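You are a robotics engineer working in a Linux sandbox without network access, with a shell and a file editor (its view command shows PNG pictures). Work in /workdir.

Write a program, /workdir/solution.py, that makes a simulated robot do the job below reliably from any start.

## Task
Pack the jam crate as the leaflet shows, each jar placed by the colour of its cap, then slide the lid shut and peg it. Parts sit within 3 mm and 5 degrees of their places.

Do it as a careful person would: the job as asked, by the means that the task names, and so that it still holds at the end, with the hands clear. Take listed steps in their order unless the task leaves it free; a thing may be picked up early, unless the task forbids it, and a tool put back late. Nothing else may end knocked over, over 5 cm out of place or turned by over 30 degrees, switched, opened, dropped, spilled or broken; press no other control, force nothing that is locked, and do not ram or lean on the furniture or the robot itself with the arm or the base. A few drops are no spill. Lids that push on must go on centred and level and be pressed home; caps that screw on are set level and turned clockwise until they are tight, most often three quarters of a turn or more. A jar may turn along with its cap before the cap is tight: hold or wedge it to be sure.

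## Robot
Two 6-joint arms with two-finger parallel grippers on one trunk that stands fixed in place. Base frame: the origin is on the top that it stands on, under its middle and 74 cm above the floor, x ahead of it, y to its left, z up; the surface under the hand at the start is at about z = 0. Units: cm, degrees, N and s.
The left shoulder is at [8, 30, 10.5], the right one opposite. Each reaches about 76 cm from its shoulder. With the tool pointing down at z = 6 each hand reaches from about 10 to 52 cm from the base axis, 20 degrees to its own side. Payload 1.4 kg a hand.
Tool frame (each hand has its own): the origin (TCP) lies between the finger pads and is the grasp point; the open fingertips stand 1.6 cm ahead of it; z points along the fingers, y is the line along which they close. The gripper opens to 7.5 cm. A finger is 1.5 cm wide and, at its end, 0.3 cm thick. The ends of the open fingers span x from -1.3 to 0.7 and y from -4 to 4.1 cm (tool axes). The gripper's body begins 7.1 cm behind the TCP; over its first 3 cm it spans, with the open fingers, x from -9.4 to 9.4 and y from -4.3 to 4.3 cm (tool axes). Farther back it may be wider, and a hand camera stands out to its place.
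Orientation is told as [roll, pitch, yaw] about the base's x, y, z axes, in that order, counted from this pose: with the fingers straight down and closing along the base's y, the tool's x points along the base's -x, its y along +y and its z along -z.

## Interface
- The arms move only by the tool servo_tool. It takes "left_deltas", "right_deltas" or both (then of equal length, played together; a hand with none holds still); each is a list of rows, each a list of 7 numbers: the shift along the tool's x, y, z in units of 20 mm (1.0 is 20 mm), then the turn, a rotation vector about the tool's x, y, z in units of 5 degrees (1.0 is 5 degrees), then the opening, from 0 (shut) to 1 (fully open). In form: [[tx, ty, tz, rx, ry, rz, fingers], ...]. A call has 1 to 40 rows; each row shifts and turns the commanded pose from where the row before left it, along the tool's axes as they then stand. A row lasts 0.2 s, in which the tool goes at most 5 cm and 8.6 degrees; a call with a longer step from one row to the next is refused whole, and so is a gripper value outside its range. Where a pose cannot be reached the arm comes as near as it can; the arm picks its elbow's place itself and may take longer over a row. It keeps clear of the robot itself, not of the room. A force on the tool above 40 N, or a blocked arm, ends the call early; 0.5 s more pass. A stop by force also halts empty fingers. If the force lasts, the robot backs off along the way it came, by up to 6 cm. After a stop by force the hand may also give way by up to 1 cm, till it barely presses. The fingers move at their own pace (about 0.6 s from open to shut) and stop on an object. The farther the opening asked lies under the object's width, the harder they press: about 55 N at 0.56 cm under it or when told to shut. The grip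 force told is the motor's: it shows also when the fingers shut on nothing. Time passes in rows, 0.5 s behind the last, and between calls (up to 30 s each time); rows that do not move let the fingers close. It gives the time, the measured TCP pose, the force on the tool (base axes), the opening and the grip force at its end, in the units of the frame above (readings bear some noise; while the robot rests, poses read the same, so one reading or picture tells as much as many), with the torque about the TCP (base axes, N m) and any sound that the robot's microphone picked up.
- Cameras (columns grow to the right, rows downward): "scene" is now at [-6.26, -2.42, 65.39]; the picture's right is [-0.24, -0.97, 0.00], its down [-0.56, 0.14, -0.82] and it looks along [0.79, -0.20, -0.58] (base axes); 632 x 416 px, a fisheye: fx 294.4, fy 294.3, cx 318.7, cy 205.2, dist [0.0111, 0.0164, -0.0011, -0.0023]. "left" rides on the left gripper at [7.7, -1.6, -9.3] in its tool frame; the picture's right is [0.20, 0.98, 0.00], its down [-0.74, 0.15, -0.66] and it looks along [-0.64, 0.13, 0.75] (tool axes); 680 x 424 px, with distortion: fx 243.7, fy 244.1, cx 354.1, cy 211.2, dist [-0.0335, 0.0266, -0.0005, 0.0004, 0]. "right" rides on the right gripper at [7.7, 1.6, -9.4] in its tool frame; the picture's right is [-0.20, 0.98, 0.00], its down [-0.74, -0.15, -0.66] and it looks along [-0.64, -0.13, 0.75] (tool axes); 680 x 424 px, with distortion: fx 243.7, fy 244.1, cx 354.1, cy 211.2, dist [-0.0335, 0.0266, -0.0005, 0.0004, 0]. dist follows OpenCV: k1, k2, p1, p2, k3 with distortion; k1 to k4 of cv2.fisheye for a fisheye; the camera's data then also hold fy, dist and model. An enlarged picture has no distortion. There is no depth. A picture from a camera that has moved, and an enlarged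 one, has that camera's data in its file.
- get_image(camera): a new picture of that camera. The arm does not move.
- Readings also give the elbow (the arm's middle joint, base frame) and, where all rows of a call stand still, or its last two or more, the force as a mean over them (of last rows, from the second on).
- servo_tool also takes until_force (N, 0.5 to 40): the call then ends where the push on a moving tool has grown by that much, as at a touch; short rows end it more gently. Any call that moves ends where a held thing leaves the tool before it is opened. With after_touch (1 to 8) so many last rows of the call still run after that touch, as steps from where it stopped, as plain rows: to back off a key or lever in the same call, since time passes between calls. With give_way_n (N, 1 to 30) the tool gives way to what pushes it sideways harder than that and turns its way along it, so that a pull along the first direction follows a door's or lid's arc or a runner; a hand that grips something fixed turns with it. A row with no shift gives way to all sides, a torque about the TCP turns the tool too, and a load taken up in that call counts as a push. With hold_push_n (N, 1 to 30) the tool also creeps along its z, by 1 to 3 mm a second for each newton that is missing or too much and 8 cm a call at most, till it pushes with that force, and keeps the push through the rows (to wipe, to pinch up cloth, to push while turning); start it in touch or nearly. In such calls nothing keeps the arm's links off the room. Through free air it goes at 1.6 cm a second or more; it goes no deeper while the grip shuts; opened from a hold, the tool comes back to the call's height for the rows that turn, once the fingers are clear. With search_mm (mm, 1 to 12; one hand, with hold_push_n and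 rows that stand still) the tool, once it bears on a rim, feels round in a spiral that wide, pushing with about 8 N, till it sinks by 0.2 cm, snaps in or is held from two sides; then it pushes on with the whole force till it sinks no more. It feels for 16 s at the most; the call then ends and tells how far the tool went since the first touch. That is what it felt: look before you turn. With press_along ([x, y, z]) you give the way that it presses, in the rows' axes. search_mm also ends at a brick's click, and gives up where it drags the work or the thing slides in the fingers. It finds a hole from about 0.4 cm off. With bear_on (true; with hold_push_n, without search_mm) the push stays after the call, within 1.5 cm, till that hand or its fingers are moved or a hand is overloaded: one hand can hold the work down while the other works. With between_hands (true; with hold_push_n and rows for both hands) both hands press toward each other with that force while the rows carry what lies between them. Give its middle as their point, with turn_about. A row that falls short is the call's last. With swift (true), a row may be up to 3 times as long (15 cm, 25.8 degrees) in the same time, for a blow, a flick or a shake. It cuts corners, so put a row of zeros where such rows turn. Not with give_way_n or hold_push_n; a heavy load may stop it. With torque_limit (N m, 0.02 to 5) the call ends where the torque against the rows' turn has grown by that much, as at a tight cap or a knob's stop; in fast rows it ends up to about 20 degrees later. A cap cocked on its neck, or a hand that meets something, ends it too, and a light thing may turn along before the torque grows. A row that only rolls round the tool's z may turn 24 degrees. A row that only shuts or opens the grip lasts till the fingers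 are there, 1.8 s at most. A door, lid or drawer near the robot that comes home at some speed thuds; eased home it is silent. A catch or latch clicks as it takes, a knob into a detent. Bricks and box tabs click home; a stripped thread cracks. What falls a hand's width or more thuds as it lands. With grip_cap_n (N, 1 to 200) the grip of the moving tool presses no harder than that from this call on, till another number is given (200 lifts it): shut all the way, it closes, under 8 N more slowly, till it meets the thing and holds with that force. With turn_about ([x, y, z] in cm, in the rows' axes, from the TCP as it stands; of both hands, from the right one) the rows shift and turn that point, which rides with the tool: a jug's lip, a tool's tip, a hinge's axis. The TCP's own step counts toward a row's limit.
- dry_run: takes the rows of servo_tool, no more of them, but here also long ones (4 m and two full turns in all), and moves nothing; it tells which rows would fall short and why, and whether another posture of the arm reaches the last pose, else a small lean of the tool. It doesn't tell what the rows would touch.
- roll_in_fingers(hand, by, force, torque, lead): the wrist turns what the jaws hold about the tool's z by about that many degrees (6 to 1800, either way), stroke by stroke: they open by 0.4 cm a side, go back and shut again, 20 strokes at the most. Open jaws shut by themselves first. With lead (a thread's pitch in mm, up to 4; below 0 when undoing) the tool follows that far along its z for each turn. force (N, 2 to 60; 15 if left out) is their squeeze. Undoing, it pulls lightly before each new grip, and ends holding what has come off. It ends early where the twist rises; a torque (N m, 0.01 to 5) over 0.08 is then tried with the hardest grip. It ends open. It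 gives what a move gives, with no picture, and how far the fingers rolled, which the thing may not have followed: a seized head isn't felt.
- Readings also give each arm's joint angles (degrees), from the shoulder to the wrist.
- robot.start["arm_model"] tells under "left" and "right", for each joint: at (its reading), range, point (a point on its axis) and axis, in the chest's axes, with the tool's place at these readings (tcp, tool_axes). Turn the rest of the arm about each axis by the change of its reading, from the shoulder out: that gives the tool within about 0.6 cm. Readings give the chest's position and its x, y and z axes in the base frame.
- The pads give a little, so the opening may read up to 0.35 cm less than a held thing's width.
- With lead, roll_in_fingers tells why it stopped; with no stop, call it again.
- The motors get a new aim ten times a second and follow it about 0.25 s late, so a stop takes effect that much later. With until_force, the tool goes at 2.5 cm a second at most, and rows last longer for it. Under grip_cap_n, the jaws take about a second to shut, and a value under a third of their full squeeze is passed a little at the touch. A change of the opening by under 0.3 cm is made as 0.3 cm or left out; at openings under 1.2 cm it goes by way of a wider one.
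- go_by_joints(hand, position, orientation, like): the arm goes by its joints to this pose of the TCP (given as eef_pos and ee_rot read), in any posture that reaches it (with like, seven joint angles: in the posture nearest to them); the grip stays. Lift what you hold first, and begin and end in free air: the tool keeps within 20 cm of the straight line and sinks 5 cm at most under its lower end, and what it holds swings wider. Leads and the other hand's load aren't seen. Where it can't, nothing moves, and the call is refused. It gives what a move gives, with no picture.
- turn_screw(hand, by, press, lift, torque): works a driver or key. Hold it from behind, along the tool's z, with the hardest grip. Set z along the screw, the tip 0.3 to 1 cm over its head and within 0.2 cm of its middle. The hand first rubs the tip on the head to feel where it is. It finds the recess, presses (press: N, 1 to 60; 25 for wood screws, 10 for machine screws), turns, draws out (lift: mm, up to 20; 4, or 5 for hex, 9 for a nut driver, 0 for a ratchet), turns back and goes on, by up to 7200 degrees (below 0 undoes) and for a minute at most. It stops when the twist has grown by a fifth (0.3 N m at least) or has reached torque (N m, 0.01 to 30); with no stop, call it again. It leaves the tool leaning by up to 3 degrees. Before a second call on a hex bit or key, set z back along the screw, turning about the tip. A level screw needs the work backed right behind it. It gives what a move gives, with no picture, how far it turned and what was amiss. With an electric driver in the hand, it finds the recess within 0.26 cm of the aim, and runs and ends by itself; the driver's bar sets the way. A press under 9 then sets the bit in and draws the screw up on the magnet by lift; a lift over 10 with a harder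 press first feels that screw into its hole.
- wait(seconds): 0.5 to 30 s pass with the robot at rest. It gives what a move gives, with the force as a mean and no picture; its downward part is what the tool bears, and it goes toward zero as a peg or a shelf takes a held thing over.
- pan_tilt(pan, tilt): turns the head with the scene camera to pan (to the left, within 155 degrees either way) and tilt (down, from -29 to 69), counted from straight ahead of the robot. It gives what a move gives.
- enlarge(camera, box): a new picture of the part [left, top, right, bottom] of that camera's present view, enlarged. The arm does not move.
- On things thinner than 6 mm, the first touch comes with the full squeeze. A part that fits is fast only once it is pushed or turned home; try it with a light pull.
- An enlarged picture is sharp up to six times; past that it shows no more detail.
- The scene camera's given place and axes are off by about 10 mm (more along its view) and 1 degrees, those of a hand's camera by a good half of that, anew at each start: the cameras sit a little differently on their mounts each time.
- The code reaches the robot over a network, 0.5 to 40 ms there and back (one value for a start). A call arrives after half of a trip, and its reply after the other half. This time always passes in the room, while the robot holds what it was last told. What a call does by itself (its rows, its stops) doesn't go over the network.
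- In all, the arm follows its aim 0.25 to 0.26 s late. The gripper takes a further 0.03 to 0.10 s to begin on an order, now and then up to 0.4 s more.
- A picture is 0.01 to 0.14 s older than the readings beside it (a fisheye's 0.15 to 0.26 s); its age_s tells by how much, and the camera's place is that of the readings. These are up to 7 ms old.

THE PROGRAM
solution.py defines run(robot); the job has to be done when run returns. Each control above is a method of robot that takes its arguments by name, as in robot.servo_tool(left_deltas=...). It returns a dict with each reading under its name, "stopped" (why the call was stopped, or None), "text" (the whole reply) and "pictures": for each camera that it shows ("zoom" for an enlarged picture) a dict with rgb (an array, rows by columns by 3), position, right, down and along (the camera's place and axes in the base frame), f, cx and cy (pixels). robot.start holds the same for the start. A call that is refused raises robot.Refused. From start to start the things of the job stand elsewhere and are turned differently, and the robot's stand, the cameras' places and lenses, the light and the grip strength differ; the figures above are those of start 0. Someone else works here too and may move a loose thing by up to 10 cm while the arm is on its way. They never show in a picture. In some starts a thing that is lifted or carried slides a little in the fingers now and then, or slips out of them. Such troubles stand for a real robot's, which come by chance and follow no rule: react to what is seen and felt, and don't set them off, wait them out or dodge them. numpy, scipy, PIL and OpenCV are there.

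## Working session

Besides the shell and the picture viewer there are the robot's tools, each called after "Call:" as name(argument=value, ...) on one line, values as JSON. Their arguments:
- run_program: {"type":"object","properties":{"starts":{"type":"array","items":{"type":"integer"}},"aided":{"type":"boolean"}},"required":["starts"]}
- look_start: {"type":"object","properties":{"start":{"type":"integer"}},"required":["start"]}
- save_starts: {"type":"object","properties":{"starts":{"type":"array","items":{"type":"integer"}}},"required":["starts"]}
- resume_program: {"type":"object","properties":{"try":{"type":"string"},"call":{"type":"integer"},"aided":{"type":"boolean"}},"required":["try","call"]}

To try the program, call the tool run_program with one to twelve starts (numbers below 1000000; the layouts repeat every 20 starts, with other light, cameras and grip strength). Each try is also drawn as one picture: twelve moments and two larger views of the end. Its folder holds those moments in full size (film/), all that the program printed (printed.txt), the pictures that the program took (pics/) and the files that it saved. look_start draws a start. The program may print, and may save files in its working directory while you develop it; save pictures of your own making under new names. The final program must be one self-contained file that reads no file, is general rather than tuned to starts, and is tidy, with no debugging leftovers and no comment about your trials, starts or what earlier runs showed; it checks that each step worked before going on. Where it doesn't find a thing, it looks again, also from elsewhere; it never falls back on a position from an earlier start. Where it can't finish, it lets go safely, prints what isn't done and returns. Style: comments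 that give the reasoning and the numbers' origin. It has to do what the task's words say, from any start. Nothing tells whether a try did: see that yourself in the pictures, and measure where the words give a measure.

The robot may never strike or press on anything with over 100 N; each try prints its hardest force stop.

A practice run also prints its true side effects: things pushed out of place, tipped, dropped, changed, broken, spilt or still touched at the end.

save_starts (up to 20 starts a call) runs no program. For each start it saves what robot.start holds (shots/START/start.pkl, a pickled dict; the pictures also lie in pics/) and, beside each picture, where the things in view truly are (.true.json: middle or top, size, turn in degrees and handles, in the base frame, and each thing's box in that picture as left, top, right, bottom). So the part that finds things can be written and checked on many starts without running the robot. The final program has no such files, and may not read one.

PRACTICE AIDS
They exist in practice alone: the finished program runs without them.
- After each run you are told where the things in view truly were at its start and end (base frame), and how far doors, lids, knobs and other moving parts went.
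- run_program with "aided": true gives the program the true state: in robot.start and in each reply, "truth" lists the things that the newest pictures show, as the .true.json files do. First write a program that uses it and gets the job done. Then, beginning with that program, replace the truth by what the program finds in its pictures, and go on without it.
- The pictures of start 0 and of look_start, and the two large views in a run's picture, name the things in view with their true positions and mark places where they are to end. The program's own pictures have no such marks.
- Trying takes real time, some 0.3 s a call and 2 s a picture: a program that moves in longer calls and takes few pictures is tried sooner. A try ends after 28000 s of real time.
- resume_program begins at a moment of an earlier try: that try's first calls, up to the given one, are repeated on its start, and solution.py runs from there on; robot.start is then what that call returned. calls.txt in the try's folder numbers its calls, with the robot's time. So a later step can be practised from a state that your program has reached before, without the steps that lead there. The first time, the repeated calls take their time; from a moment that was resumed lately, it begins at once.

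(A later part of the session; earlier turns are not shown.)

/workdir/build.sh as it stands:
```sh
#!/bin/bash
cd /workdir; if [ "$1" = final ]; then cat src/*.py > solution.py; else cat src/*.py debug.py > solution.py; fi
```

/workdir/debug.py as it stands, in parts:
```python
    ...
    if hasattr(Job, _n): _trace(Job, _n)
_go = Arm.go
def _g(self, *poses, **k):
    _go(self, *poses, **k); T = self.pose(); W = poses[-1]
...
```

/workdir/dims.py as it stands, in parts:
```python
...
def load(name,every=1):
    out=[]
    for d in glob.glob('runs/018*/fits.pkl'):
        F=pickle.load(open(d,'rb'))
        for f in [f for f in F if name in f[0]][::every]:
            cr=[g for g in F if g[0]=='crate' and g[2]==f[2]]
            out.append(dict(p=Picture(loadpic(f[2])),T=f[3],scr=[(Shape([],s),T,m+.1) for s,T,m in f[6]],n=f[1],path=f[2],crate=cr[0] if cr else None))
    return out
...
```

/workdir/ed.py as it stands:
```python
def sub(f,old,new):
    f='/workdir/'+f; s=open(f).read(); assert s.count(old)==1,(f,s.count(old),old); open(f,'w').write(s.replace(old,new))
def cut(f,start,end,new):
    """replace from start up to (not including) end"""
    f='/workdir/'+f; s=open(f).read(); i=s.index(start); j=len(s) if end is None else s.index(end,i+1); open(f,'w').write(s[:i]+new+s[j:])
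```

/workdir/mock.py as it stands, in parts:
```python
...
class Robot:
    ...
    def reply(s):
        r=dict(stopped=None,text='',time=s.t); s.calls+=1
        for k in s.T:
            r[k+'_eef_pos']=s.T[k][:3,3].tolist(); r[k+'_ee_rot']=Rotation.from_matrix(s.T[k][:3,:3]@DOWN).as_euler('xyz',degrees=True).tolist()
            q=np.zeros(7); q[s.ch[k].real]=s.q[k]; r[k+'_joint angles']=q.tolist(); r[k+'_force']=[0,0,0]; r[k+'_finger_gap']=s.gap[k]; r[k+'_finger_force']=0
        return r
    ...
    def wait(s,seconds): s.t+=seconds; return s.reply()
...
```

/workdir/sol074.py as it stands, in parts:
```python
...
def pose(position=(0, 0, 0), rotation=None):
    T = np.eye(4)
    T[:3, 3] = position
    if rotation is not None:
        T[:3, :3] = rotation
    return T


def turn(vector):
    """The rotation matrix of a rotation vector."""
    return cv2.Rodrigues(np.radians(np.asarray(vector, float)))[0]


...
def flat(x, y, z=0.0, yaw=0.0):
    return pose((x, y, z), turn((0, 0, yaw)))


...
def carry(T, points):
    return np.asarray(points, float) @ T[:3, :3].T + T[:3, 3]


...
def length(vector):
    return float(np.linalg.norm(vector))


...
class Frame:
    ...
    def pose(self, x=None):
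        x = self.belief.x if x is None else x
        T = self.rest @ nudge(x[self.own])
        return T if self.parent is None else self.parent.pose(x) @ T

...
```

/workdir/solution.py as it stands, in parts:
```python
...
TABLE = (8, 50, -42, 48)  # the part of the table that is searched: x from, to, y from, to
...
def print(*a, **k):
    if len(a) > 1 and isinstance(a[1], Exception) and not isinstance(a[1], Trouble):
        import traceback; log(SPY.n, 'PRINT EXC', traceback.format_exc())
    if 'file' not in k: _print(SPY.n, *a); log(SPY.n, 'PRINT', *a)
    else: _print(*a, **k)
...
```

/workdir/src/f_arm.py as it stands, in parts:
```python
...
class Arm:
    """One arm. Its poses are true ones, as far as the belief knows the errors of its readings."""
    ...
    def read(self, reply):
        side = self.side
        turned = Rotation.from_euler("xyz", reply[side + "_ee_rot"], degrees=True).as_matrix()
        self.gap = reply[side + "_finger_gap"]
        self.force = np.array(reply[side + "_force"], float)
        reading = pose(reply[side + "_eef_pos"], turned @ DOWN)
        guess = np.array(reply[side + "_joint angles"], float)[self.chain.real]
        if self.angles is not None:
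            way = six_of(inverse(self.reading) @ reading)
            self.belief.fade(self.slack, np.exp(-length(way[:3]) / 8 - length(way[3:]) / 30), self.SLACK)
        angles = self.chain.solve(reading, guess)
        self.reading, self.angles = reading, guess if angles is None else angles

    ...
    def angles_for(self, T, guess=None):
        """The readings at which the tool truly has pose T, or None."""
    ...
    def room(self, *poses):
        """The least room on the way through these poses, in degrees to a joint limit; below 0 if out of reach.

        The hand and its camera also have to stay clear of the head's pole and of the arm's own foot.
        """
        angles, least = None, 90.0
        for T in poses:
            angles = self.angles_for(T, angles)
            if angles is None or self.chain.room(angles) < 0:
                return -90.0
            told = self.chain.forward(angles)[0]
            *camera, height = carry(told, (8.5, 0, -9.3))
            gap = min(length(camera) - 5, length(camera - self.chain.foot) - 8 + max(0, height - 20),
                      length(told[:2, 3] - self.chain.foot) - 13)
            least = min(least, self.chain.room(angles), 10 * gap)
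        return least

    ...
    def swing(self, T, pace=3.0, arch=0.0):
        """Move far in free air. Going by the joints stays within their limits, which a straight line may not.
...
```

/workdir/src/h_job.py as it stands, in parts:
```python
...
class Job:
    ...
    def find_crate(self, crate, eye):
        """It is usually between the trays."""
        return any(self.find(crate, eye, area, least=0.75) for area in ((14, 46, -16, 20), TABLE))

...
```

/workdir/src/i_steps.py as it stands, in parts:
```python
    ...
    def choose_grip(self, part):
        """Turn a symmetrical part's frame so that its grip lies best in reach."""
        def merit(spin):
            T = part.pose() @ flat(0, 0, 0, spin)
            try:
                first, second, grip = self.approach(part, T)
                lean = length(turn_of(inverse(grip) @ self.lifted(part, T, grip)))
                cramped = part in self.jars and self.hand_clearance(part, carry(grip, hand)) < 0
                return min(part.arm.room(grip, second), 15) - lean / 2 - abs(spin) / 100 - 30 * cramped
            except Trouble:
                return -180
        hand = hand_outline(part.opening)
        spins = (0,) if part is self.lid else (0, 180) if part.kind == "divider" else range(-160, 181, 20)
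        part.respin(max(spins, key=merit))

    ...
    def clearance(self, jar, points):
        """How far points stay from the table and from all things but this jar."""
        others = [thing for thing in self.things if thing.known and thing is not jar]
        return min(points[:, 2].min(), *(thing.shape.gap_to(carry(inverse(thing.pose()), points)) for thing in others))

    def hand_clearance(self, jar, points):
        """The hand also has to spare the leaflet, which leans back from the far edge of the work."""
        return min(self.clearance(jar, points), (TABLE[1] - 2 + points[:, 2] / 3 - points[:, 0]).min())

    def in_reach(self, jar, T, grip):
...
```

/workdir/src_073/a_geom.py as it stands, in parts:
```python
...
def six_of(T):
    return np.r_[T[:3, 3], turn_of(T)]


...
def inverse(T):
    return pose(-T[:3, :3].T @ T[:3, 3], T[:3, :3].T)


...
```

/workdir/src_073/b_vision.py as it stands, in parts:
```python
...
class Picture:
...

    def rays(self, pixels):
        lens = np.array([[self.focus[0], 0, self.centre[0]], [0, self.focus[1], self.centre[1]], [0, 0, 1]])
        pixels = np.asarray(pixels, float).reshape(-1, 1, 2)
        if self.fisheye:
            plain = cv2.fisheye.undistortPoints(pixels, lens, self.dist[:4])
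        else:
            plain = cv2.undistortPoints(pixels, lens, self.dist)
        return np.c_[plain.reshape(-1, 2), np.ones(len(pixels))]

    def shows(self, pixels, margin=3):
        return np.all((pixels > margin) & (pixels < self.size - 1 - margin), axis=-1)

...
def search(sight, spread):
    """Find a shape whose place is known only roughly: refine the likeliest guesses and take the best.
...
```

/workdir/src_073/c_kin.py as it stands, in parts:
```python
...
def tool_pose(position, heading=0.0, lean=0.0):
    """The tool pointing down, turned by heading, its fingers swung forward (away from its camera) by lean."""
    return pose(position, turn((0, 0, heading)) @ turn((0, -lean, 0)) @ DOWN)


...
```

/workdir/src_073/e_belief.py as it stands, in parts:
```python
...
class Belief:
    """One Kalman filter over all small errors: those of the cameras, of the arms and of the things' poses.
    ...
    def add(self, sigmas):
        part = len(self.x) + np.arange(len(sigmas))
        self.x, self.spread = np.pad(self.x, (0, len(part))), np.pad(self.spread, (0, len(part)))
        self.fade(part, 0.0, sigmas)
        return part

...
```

```bash
cd /workdir && cat src/a_geom.py src/b_vision.py src/c_kin.py src/d_shapes.py src/e_belief.py src/f_arm.py > solution.py && cat >> solution.py <<'EOF'


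def run(robot):
    import pickle
    robot.start = dict(pickle.load(open('/workdir/runs/074_start138/start.pkl', 'rb')))
    a = Arm(robot, Belief(), 'left'); a.read(robot.wait(seconds=0.5)); a.aim = a.reading
    seen = set()
    for h in (-100, -60, 60, 100):
        a.swing(tool_pose((24, 30, 15.5), h, 10))
        for lean in (0, 20):
            out = []
            for r in (9, 10, 11, 12, 13):
                res = ''
                for z in (7.4, 11, 16):
                    T = tool_pose((6 + r, 30, z), h, lean); s = six_of(inverse(a.aim) @ T)
                    t = robot.dry_run(left_deltas=[[*map(float, s[:3] / 2), *map(float, s[3:] / 5), 0.9]])['text']
                    key = ''.join(c for c in t if not c.isdigit())[:60]
                    if key not in seen: seen.add(key); print(h, lean, r, z, t[:400])
                    q = a.angles_for(T)
                    res += ('x' if 'short' in t and 'no row' not in t.lower() else '.') + ('' if q is not None and a.chain.room(q) > 0 else 'j')
                out.append(f'{r}:{res}')
            print('H', h, lean, *out)
EOF
sed -n 1,12p runs/074_start138/calls.txt
```

```text
1 1.2 s pan_tilt
2 2.2 s wait
3 2.2 s get_image
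4 3.4 s go_by_joints
5 6.2 s servo_tool
6 6.9 s go_by_joints
7 9.7 s servo_tool
8 9.7 s enlarge
9 14.2 s enlarge
10 21.4 s enlarge
11 27.0 s enlarge
12 36.2 s enlarge
```

Call:
resume_program(try="074_start138", call=3, aided=true)

```text
start 138: the program ran to its end; ended at 21 s after 126 calls; force stops 0; side effects: none; picture: runs/078_start138/film.png
truly, at the start (base frame, cm): jam crate middle [23.5, -1.9, 4.5], turned -178.0 degrees; long divider middle [39.0, -30.0, 3.0], turned -90.0 degrees; short divider middle [33.5, -23.2, 3.0], turned -90.0 degrees; short divider middle [33.5, -36.8, 3.0], turned -90.0 degrees; strawberry jam jar middle [28.0, 16.6, 3.8], turned -125.0 degrees; quince jam jar middle [36.8, 25.4, 3.8], turned -111.0 degrees; plum jam jar middle [19.2, 16.6, 3.8], turned -97.0 degrees; gooseberry jam jar middle [36.8, 16.6, 3.8], turned -83.0 degrees; apricot jam jar middle [19.2, 25.4, 3.8], turned -69.0 degrees; blueberry jam jar middle [28.0, 25.4, 3.8], turned -55.0 degrees; sliding lid middle [23.0, -27.8, 3.0], turned -90.0 degrees; green tray middle [28.5, -30.0, 1.1], turned -90.0 degrees; green tray middle [28.0, 21.0, 0.8], turned -90.0 degrees; yellow t-shirt middle [38.7, 48.6, 3.4], its own corners (two of the hem, then the upper outer ends) [[38.7, 41.7, 0.2], [38.7, 47.4, 0.1], [48.0, 51.5, 0.1], [30.5, 42.7, 0.5]], the middle of its top edge [39.2, 57.7, 0.2], 21% lying open; jam crate leaflet middle [54.8, 0.0, 13.3], turned -89.0 degrees
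truly, at the end (base frame, cm): jam crate middle [23.5, -1.9, 4.5], turned -178.0 degrees; long divider middle [39.0, -30.0, 3.0], turned -90.0 degrees; short divider middle [33.5, -23.2, 3.0], turned -90.0 degrees; short divider middle [33.5, -36.8, 3.0], turned -90.0 degrees; strawberry jam jar middle [28.0, 16.6, 3.8], turned -125.0 degrees; quince jam jar middle [36.8, 25.4, 3.8], turned -111.0 degrees; plum jam jar middle [19.2, 16.6, 3.8], turned -97.0 degrees; gooseberry jam jar middle [36.8, 16.6, 3.8], turned -83.0 degrees; apricot jam jar middle [19.2, 25.4, 3.8], turned -69.0 degrees; blueberry jam jar middle [28.0, 25.4, 3.8], turned -55.0 degrees; sliding lid middle [23.0, -27.8, 3.0], turned -90.0 degrees; green tray middle [28.5, -30.0, 1.1], turned -90.0 degrees; green tray middle [28.0, 21.0, 0.8], turned -90.0 degrees; yellow t-shirt middle [38.7, 48.6, 3.4], its own corners (two of the hem, then the upper outer ends) [[38.7, 41.7, 0.2], [38.7, 47.4, 0.1], [48.0, 51.5, 0.1], [30.5, 42.7, 0.5]], the middle of its top edge [39.2, 57.7, 0.2], 21% lying open; jam crate leaflet middle [54.8, 0.0, 13.3], turned -89.0 degrees
-100 0 9 7.4 left hand would fall short: row 1 (row 1: the arm would meet the robot's body; short by 3.7 cm and 3.0 degrees; no clear posture reaches the last pose from here)
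-100 0 9 16 left hand would fall short: row 1 (row 1: joint 4 at its end (1 is at the shoulder); short by 7.9 cm and 9.0 degrees; no clear posture reaches the last pose from here)
-100 0 11 11 every row is in reach
H -100 0 9:xxxj 10:xxxj 11:x.xj 12:x.xj 13:..xj
H -100 20 9:xxjxj 10:xxjxj 11:xxjxj 12:x.jxj 13:..xj
H -60 0 9:xxxj 10:xxxj 11:x.xj 12:..xj 13:..xj
H -60 20 9:xxxj 10:xxxj 11:x.xj 12:x.. 13:...
H 60 0 9:xxxj 10:xxxj 11:x.xj 12:..xj 13:..xj
H 60 20 9:xxxj 10:xxxj 11:x.xj 12:x.. 13:...
H 100 0 9:xxxj 10:xxxj 11:x.xj 12:x.xj 13:..xj
H 100 20 9:xxjxj 10:xxjxj 11:xxjxj 12:x.jxj 13:..xj
```

```bash
cd /workdir; cat src/a_geom.py src/b_vision.py src/c_kin.py src/d_shapes.py src/e_belief.py src/f_arm.py > solution.py && cat >> solution.py <<'EOF'


def run(robot):
    import pickle, re
    robot.start = dict(pickle.load(open('/workdir/runs/074_start138/start.pkl', 'rb')))
    a = Arm(robot, Belief(), 'left'); a.read(robot.wait(seconds=0.5)); a.aim = a.reading
    a.swing(tool_pose((26, 30, 15.5), 0, 10)); data = []
    for z, lean in product((7.4, 9.0, 11), (-30, -15, 0, 20)):
        out = []
        for h in (-100, -80, -60, -40, -20, 0, 20, 40, 60, 80, 100):
            rows, at = [], a.aim
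            for T in [tool_pose((26, 30, z), h, lean)] + [tool_pose((6 + r, 30, z), h, lean) for r in np.arange(16, 6.9, -0.25)]:
                s = six_of(inverse(at) @ T); at = T; rows.append([*map(float, s[:3] / 2), *map(float, s[3:] / 5), 0.9])
            t = robot.dry_run(left_deltas=rows)['text']
            m = re.search(r'\(row (\d+): (.{12})', t)
            r = 16 - 0.25 * (int(m[1]) - 3) if m else 7
            why = 'b' if m and 'arm would' in m[2] else 'j'
            out.append(f'{r:5.2f}{why}'); data.append((z, lean, h, r, why, t))
        print(z, f'{lean:3d}', *out)
    pickle.dump(data, open('limit.pkl', 'wb'))
EOF
```

```text
(no output)
```

Call:
resume_program(try="074_start138", call=3, aided=true)

```text
start 138: the program ran to its end; ended at 7 s after 135 calls; force stops 0; side effects: none; picture: runs/079_start138/film.png
truly, at the start (base frame, cm): jam crate middle [23.5, -1.9, 4.5], turned -178.0 degrees; long divider middle [39.0, -30.0, 3.0], turned -90.0 degrees; short divider middle [33.5, -23.2, 3.0], turned -90.0 degrees; short divider middle [33.5, -36.8, 3.0], turned -90.0 degrees; strawberry jam jar middle [28.0, 16.6, 3.8], turned -125.0 degrees; quince jam jar middle [36.8, 25.4, 3.8], turned -111.0 degrees; plum jam jar middle [19.2, 16.6, 3.8], turned -97.0 degrees; gooseberry jam jar middle [36.8, 16.6, 3.8], turned -83.0 degrees; apricot jam jar middle [19.2, 25.4, 3.8], turned -69.0 degrees; blueberry jam jar middle [28.0, 25.4, 3.8], turned -55.0 degrees; sliding lid middle [23.0, -27.8, 3.0], turned -90.0 degrees; green tray middle [28.5, -30.0, 1.1], turned -90.0 degrees; green tray middle [28.0, 21.0, 0.8], turned -90.0 degrees; yellow t-shirt middle [38.7, 48.6, 3.4], its own corners (two of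 the hem, then the upper outer ends) [[38.7, 41.7, 0.2], [38.7, 47.4, 0.1], [48.0, 51.5, 0.1], [30.5, 42.7, 0.5]], the middle of its top edge [39.2, 57.7, 0.2], 21% lying open; jam crate leaflet middle [54.8, 0.0, 13.3], turned -89.0 degrees
truly, at the end (base frame, cm): jam crate middle [23.5, -1.9, 4.5], turned -178.0 degrees; long divider middle [39.0, -30.0, 3.0], turned -90.0 degrees; short divider middle [33.5, -23.2, 3.0], turned -90.0 degrees; short divider middle [33.5, -36.8, 3.0], turned -90.0 degrees; strawberry jam jar middle [28.0, 16.6, 3.8], turned -125.0 degrees; quince jam jar middle [36.8, 25.4, 3.8], turned -111.0 degrees; plum jam jar middle [19.2, 16.6, 3.8], turned -97.0 degrees; gooseberry jam jar middle [36.8, 16.6, 3.8], turned -83.0 degrees; apricot jam jar middle [19.2, 25.4, 3.8], turned -69.0 degrees; blueberry jam jar middle [28.0, 25.4, 3.8], turned -55.0 degrees; sliding lid middle [23.0, -27.8, 3.0], turned -90.0 degrees; green tray middle [28.5, -30.0, 1.1], turned -90.0 degrees; green tray middle [28.0, 21.0, 0.8], turned -90.0 degrees; yellow t-shirt middle [38.7, 48.6, 3.4], its own corners (two of the hem, then the upper outer ends) [[38.7, 41.7, 0.2], [38.7, 47.4, 0.1], [48.0, 51.5, 0.1], [30.5, 42.7, 0.5]], the middle of its top edge [39.2, 57.7, 0.2], 21% lying open; jam crate leaflet middle [54.8, 0.0, 13.3], turned -89.0 degrees
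7.4 -30 12.50j 11.25j  9.75j  9.00j  9.00j  8.50j  7.00j  8.50j 10.00j 11.25j 12.50j
7.4 -15 12.25j 11.75j 10.50j  9.00j 10.50j 10.00j  7.00j  8.50j 10.50j 11.75j 12.50j
7.4   0 12.25j 12.25j 11.25j 10.75j 13.00j 13.00j  7.25j  9.25j 11.25j 12.25j 12.50j
7.4  20 12.25j 12.75j 12.75j 10.75j 16.25j 16.25j  9.00j 10.50j 12.75j 12.75j 12.00j
9.0 -30 12.00j 11.00j 10.25j  9.50j  8.50j 16.50j  7.50j  9.50j 10.25j 11.00j 12.00j
9.0 -15 11.75j 11.25j 10.50j  9.00j  9.50j  9.00j  7.50j  9.00j 10.50j 11.25j 12.00j
9.0   0 11.75j 11.50j 10.75j  9.50j 11.00j 11.25j  7.25j  9.25j 11.00j 11.75j 12.00j
9.0  20 11.75j 12.00j 11.75j 10.00j 16.25j 16.25j  7.75j  9.75j 11.75j 12.00j 11.50j
11 -30 11.50j 10.50j 10.50j 16.50j 16.50j 16.50j 16.50j 16.50j 10.75j 10.25j 11.25j
11 -15 11.00j 10.50j 10.50j  9.50j  8.25j  7.25j  8.00j  9.50j 10.75j 10.75j 11.25j
11   0 11.25j 11.00j 10.50j  9.25j  9.00j  9.25j  7.25j  9.25j 10.50j 11.00j 11.25j
11  20 12.00j 11.25j 10.75j  9.25j 13.50j 14.50j  7.00j  8.75j 10.50j 11.25j 12.25j
```

```bash
cd /workdir && python3 - <<'EOF'
import pickle,re,numpy as np
exec(''.join(open(f'/workdir/src/{f}.py').read() for f in 'a_geom b_vision c_kin d_shapes e_belief f_arm'.split()))
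class R: start=pickle.load(open('/workdir/runs/074_start138/start.pkl','rb'))
a=Arm(R,Belief(),'left')
D=pickle.load(open('runs/079_start138/limit.pkl','rb'))
print(D[3][5][:420]); print(D[38][5][:300])
last=None
for z,lean,h,r,why,t in D:
    if (z,lean)!=last: print(); print(z,f'{lean:3d}',end=' '); last=(z,lean)
    m=re.search(r'\(row \d+: ([^;]*);',t); w=m[1] if m else ''
    k='b' if 'body' in w else 's' if 'itself' in w or 'own' in w else ('j'+re.search(r'joint (\d)',w)[1]) if 'joint' in w else '?'+w[:25]
    mine=min([rr for rr in np.arange(6,20,.25) if a.room(tool_pose((6+rr,30,z),h,lean))>0 and a.room(tool_pose((7+rr,30,z),h,lean))>0] or [99]) if z==7.4 and lean>=0 else 0
    print(f'{r:5.2f}{k:2s}'+(f'/{mine:.1f}' if mine else ''),end=' ')
EOF
```

```text
left hand would fall short: row 31, 32, 33, 34, 35, 36, 37, 38 (row 31: the arm would meet the robot's body; short by 0.4 cm and 0.0 degrees; no clear posture reaches the last pose from here)
left hand would fall short: row 2, 3, 4, 5, 6, 7, 8, 9, 10, 11, 12, 13, 14, 15, 16, 17, 18, 19, 20, 21, 22, 23, 24, 25, 26, 27, 28, 29, 30, 31, 32, 33, 34, 35, 36, 37, 38 (row 2: the arm would meet the robot's body; short by 2.5 cm and 0.0 degrees; no clear posture reaches the last pose from here; i

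7.4 -30 12.50b  11.25b   9.75b   9.00b   9.00b   8.50b   7.00?   8.50b  10.00b  11.25b  12.50b  
7.4 -15 12.25b  11.75b  10.50b   9.00b  10.50b  10.00b   7.00?   8.50b  10.50b  11.75b  12.50b  
7.4   0 12.25b /13.2 12.25b /13.2 11.25b /13.2 10.75b /13.0 13.00b /15.5 13.00b /16.8  7.25b /15.5  9.25b /13.0 11.25b /13.2 12.25b /13.2 12.50b /13.2 
7.4  20 12.25b /13.2 12.75b /13.2 12.75b /13.2 10.75b /13.0 16.25b /17.8 16.25b /19.2  9.00b /17.8 10.50b /13.0 12.75b /13.2 12.75b /13.2 12.00b /13.2 
9.0 -30 12.00b  11.00b  10.25b   9.50b   8.50b  16.50j4  7.50b   9.50b  10.25b  11.00b  12.00b  
9.0 -15 11.75b  11.25b  10.50b   9.00b   9.50b   9.00b   7.50b   9.00b  10.50b  11.25b  12.00b  
9.0   0 11.75b  11.50b  10.75b   9.50b  11.00b  11.25b   7.25b   9.25b  11.00b  11.75b  12.00b  
9.0  20 11.75b  12.00b  11.75b  10.00b  16.25b  16.25b   7.75b   9.75b  11.75b  12.00b  11.50b  
11 -30 11.50b  10.50b  10.50b  16.50j4 16.50j4 16.50j4 16.50j4 16.50j4 10.75b  10.25b  11.25b  
11 -15 11.00b  10.50b  10.50b   9.50b   8.25b   7.25b   8.00b   9.50b  10.75b  10.75b  11.25b  
11   0 11.25b  11.00b  10.50b   9.25b   9.00b   9.25b   7.25b   9.25b  10.50b  11.00b  11.25b  
11  20 12.00j4 11.25b  10.75b   9.25b  13.50b  14.50b   7.00?   8.75b  10.50b  11.25b  12.25j4 
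```

```bash
cd /workdir && cat > x_tidy.py <<'EOF'
from ed import sub
sub('src/f_arm.py','''        The hand and its camera also have to stay clear of the head's pole and of the arm's own foot.
''','''        The camera also has to stay clear of the head's pole and of the arm's own foot. Open fingers need 13 cm
        from that foot if they close toward it, and 11 if they close at 50 degrees to that.
''')
sub('src/f_arm.py','''            *camera, height = carry(told, (8.5, 0, -9.3))
            gap = min(length(camera) - 5, length(camera - self.chain.foot) - 8 + max(0, height - 20),
                      length(told[:2, 3] - self.chain.foot) - 13)
''','''            *camera, height = carry(told, self.mount[:3, 3] + [0.8, 0, 0])
            out = told[:2, 3] - self.chain.foot
            gap = min(length(camera) - 5, length(camera - self.chain.foot) - 8 + max(0, height - 20),
                      length(out) - np.interp(abs(told[:2, 1] @ out) / length(out), (0.64, 0.87), (11, 13)))
''')
sub('src/i_steps.py','else range(-160, 181, 20)','else range(-170, 181, 10)')
EOF
python3 x_tidy.py; ./build.sh; export OMP_NUM_THREADS=1 OPENBLAS_NUM_THREADS=1; (timeout 560 python3 mock.py 36 39 44 60 18 > /tmp/m1.txt 2>&1 & timeout 560 python3 mock.py 63 68 71 12 > /tmp/m2.txt 2>&1; wait); cat /tmp/m1.txt /tmp/m2.txt | sed -e 's/  */ /g' -e 's/\[ /[/g' -e 's/ \]/]/g'; grep -h GRIP /tmp/mock36/log.txt | cut -c1-60 | tail -12; grep -h GRIP runs/074_start138/log.txt
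```

```text
36 crate [25.6 -1.3] -6 tray [26.7 25.8] -85 tray [28.2 -24.5] -90 | t 338 ['Trouble: the left arm does not reach [17.9 29.5 16.]', 'Trouble: the left arm does not reach [17.1 31.3 16.]', 'Not done: orange jar, lid, peg']
39 crate [27.8 7.7] 171 tray [28. 31.1] -94 tray [27.9 -19.8] -86 | t 401 OK
44 crate [24.7 -0.2] 172 tray [26.5 25.6] -91 tray [29.9 -26.] -85 | t 337 ['Trouble: the left arm does not reach [18.1 30.2 16.]', 'Trouble: the left arm does not reach [17.3 32. 16.]', 'Not done: orange jar, lid, peg']
60 crate [26. 4.] -173 tray [27.3 25.2] -95 tray [30. -23.9] -89 | t 395 OK
18 | t 397 OK
63 crate [26.5 4.7] -31 tray [28.2 31.8] -94 tray [28.5 -20.9] -95 | t 399 OK
68 crate [22.5 1.1] 26 tray [27.9 26.6] -88 tray [28.9 -23.6] -87 | t 403 OK
71 crate [26. 8.8] 148 tray [27. 31.] -87 tray [28.9 -20.9] -96 | t 398 OK
12 | t 405 OK
149 GRIP red jar heading 0 clear 2.04
182 GRIP purple jar heading 0 clear 2.43
214 GRIP yellow jar heading 0 clear 2.09
246 GRIP green jar heading 60 clear 4.24
278 GRIP blue jar heading 0 clear 3.28
310 GRIP orange jar heading 40 clear 4.25
149 GRIP red jar heading 0 clear 2.12
182 GRIP purple jar heading 0 clear 2.21
214 GRIP yellow jar heading 0 clear 2.25
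246 GRIP green jar heading 80 clear 4.1
278 GRIP blue jar heading 0 clear 3.28
310 GRIP orange jar heading 20 clear 4.25
158 GRIP red jar heading 0 clear 2.08
194 GRIP purple jar heading 0 clear 2.23
230 GRIP yellow jar heading 0 clear 2.37
270 GRIP green jar heading 60 clear 4.23
310 GRIP blue jar heading 0 clear 3.27
351 GRIP orange jar heading 20 clear 4.27
```

```bash
cd /workdir && cat > x_reach.py <<'EOF'
import pickle,numpy as np
exec(''.join(open(f'/workdir/src/{f}.py').read() for f in 'a_geom b_vision c_kin d_shapes e_belief f_arm'.split()))
class R: start=pickle.load(open('/workdir/shots/0/start.pkl','rb'))
a=Arm(R,Belief(),'left')
for r in (11.9,):
  for h in (30,40,50):
    g=flat(6+r,30,.4,h)@tool_pose((0,0,6.8-1.25),0,20)@pose((-.15,0,-1.6))
    for dz in (0,3,8.5,9.8):
        T=pose((0,0,dz))@g; out=[]
        for tilt in (0,4,8,12,20,30):
            W=pose(T[:3,3],turn((0,-tilt,0))@T[:3,:3]); q=a.angles_for(W); out.append(f'{a.room(W):.0f}/{a.chain.room(q):.0f}' if q is not None else '-')
        print(r,h,dz,T[:3,3].round(1),*out)
EOF
python3 x_reach.py
```

```text
11.9 30 0 [17.5 29.8  7.5] -4/22 -5/23 -6/23 -6/24 -7/17 -8/6
11.9 30 3 [17.5 29.8 10.5] -4/16 -5/17 -6/18 -6/19 -7/20 -8/11
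11.9 30 8.5 [17.5 29.8 16. ] 5/6 5/7 -1/9 -6/11 -7/13 -8/14
11.9 30 9.8 [17.5 29.8 17.3] 3/3 5/5 5/7 4/9 -7/12 -8/12
11.9 40 0 [17.6 29.7  7.5] 4/20 4/21 5/22 5/22 6/20 6/9
11.9 40 3 [17.6 29.7 10.5] 4/14 4/15 5/16 5/17 6/18 6/14
11.9 40 8.5 [17.6 29.7 16. ] 4/4 4/6 5/7 5/9 6/11 6/10
11.9 40 9.8 [17.6 29.7 17.3] 1/1 3/3 5/5 5/7 6/9 6/8
11.9 50 0 [17.6 29.7  7.5] -6/18 -6/19 -5/20 -5/20 -2/20 3/12
11.9 50 3 [17.6 29.7 10.5] -6/12 -6/13 -5/14 -5/15 -2/16 3/12
11.9 50 8.5 [17.6 29.7 16. ] -6/2 -6/3 -5/5 -5/6 -2/8 3/6
11.9 50 9.8 [17.6 29.7 17.3] -90/-1 -6/1 -5/3 -5/4 -2/6 3/5
```

```bash
cd /workdir && cat > x_tidy.py <<'EOF'
from ed import sub
sub('src/f_arm.py','''        The camera also has to stay clear of the head's pole and of the arm's own foot. Open fingers need 13 cm
        from that foot if they close toward it, and 11 if they close at 50 degrees to that.
''','''        The robot also keeps the camera clear of the head's pole and of the arm's own foot, and the open fingers
        13 cm from that foot; 10.6 will do if their closing line is turned 50 degrees away from it.
''')
sub('src/f_arm.py','(0.64, 0.87), (11, 13)','(0.64, 0.87), (10.6, 13)')
sub('src/h_job.py','''        """It is usually between the trays."""
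''','''        """The middle of the table is searched first, since that has less clutter than all of it."""
''')
s=open('/workdir/src/a_geom.py').read()
open('/workdir/src/a_geom.py','w').write('''"""Packs the jam crate as its leaflet shows: long divider, short dividers, six jars by cap colour, lid and peg.

The parts have about 1 mm of play, while the arms' readings are off by up to a centimetre and some degrees.
So the edges of the known shapes are fitted to the pictures, and one filter learns from these fits both where
the things are and how the arms and cameras err. The crate is first dragged to where both hands reach it.
Each part is measured in the fingers, lined up by sight, let in with a light push and then inspected.
"""

'''+s)
EOF
python3 x_tidy.py; ./build.sh; export OMP_NUM_THREADS=1 OPENBLAS_NUM_THREADS=1; (timeout 560 python3 mock.py 36 44 $(seq 0 9) 76 84 92 79 87 > /tmp/m1.txt 2>&1 & timeout 560 python3 mock.py $(seq 10 19) 100 108 116 95 103 111 > /tmp/m2.txt 2>&1; wait); cat /tmp/m1.txt /tmp/m2.txt | sed -e 's/  */ /g' -e 's/\[ /[/g' -e 's/ \]/]/g' | awk '{ if ($NF=="OK") printf "%s ok(%s) ", $1, $(NF-1); else print "\n" $0 }'
```

```text
36 crate [25.6 -1.3] -6 tray [26.7 25.8] -85 tray [28.2 -24.5] -90 | t 338 ['Trouble: the left arm does not reach [17.9 29.5 16.]', 'Trouble: the left arm does not reach [17.1 31.3 16.]', 'Not done: orange jar, lid, peg']

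44 crate [24.7 -0.2] 172 tray [26.5 25.6] -91 tray [29.9 -26.] -85 | t 337 ['Trouble: the left arm does not reach [18.1 30.2 16.]', 'Trouble: the left arm does not reach [17.3 32. 16.]', 'Not done: orange jar, lid, peg']
0 ok(396) 1 ok(404) 2 ok(406) 3 ok(406) 4 ok(407) 5 ok(405) 6 ok(406) 7 ok(400) 8 ok(403) 9 ok(405) 76 ok(405) 84 ok(402) 92 ok(397) 79 ok(396) 87 ok(423) 10 ok(396) 11 ok(399) 12 ok(405) 13 ok(396) 14 ok(401) 15 ok(401) 16 ok(431) 17 ok(397) 18 ok(397) 19 ok(409) 100 ok(403) 108 ok(397) 
116 crate [25.8 2.5] -67 tray [26.7 26.6] -85 tray [29.9 -25.] -89 | t 330 ['Trouble: the left arm does not reach [17.8 30.1 16.]', 'Trouble: the left arm does not reach [17. 31.9 16.]', 'Not done: orange jar, lid, peg']
95 ok(409) 103 ok(419) 111 ok(393) 
```

```bash
cd /workdir && cat > x_tidy.py <<'EOF'
from ed import sub
sub('src/i_steps.py','''        """The hand also has to spare the leaflet, which leans back from the far edge of the work."""
        return min(self.clearance(jar, points), (TABLE[1] - 2 + points[:, 2] / 3 - points[:, 0]).min())
''','''        """The hand also has to spare the leaflet, which stands just behind the trays and leans back."""
        leaflet = self.jar_tray.pose()[0, 3] + 15 + points[:, 2] / 3
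        return min(self.clearance(jar, points), (leaflet - points[:, 0]).min())
''')
EOF
python3 x_tidy.py; ./build.sh; export OMP_NUM_THREADS=1 OPENBLAS_NUM_THREADS=1; (python3 mock.py 18 0 > /tmp/m1.txt 2>&1 & python3 mock.py 14 27 > /tmp/m2.txt 2>&1; wait); cat /tmp/m1.txt /tmp/m2.txt | cut -c1-120; grep -h GRIP /tmp/mock18/log.txt | cut -c1-50 | head -6
rm -rf src_080; cp -r src src_080; ./build.sh final; wc -l solution.py; awk 'length>120' solution.py; grep -n -i -E '\b(trial|trials|starts|runs|earlier|debug|todo|pickle|open\(|truth)' solution.py; grep -n 'print(' solution.py
python3 - <<'EOF'
import ast,re,collections
s=open('/workdir/solution.py').read(); t=ast.parse(s)
names=[n.name for n in ast.walk(t) if isinstance(n,(ast.FunctionDef,ast.ClassDef))]+[x.id for n in t.body if isinstance(n,ast.Assign) for g in n.targets for x in ast.walk(g) if isinstance(x,ast.Name)]
names+=[n.attr for n in ast.walk(t) if isinstance(n,ast.Attribute) and isinstance(n.ctx,ast.Store)]
loads=collections.Counter([n.id for n in ast.walk(t) if isinstance(n,ast.Name) and isinstance(n.ctx,ast.Load)]+[n.attr for n in ast.walk(t) if isinstance(n,ast.Attribute) and isinstance(n.ctx,ast.Load)])
print('unused:',sorted({n for n in names if not loads[n]}))
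EOF
```

```text
18  | t 397 OK
0  | t 396 OK
14  | t 401 OK
27 crate [36.4  4.8] -83 tray [38.8 25.7] -95 tray [ 38.  -23.7] -86 | t 411 OK
149 GRIP red jar heading 0 clear 2.12
182 GRIP purple jar heading 0 clear 2.21
214 GRIP yellow jar heading 0 clear 2.25
246 GRIP green jar heading 80 clear 4.1
278 GRIP blue jar heading 0 clear 3.28
310 GRIP orange jar heading 20 clear 4.25
2014 solution.py
2005:            print("Trouble:", trouble)
2012:            print("Trouble:", trouble)
2014:    print("Not done: " + ", ".join(undone) if undone else "The crate is packed, shut and pegged.")
unused: ['force', 'rays', 'run']
```

```bash
cd /workdir && cat > x_tidy.py <<'EOF'
from ed import sub,cut
sub('src/f_arm.py','''        self.force = np.array(reply[side + "_force"], float)
''','')
cut('src/b_vision.py','    def rays(self, pixels):','    def shows(self','')
sub('debug.py','_go = Arm.go\n','''_rd = Arm.read
def _r(self, reply): _rd(self, reply); self.force = np.array(reply[self.side + "_force"], float)
Arm.read = _r
_go = Arm.go
''')
EOF
python3 x_tidy.py; ./build.sh; OMP_NUM_THREADS=1 python3 mock.py 16; rm -rf src_080; cp -r src src_080; ./build.sh final; python3 -c "import solution; print('imports ok')"; md5sum solution.py
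```

```text
16  | t 431 OK
imports ok
e4c3e2b5f442e3c48db6957538a2f040  solution.py
```

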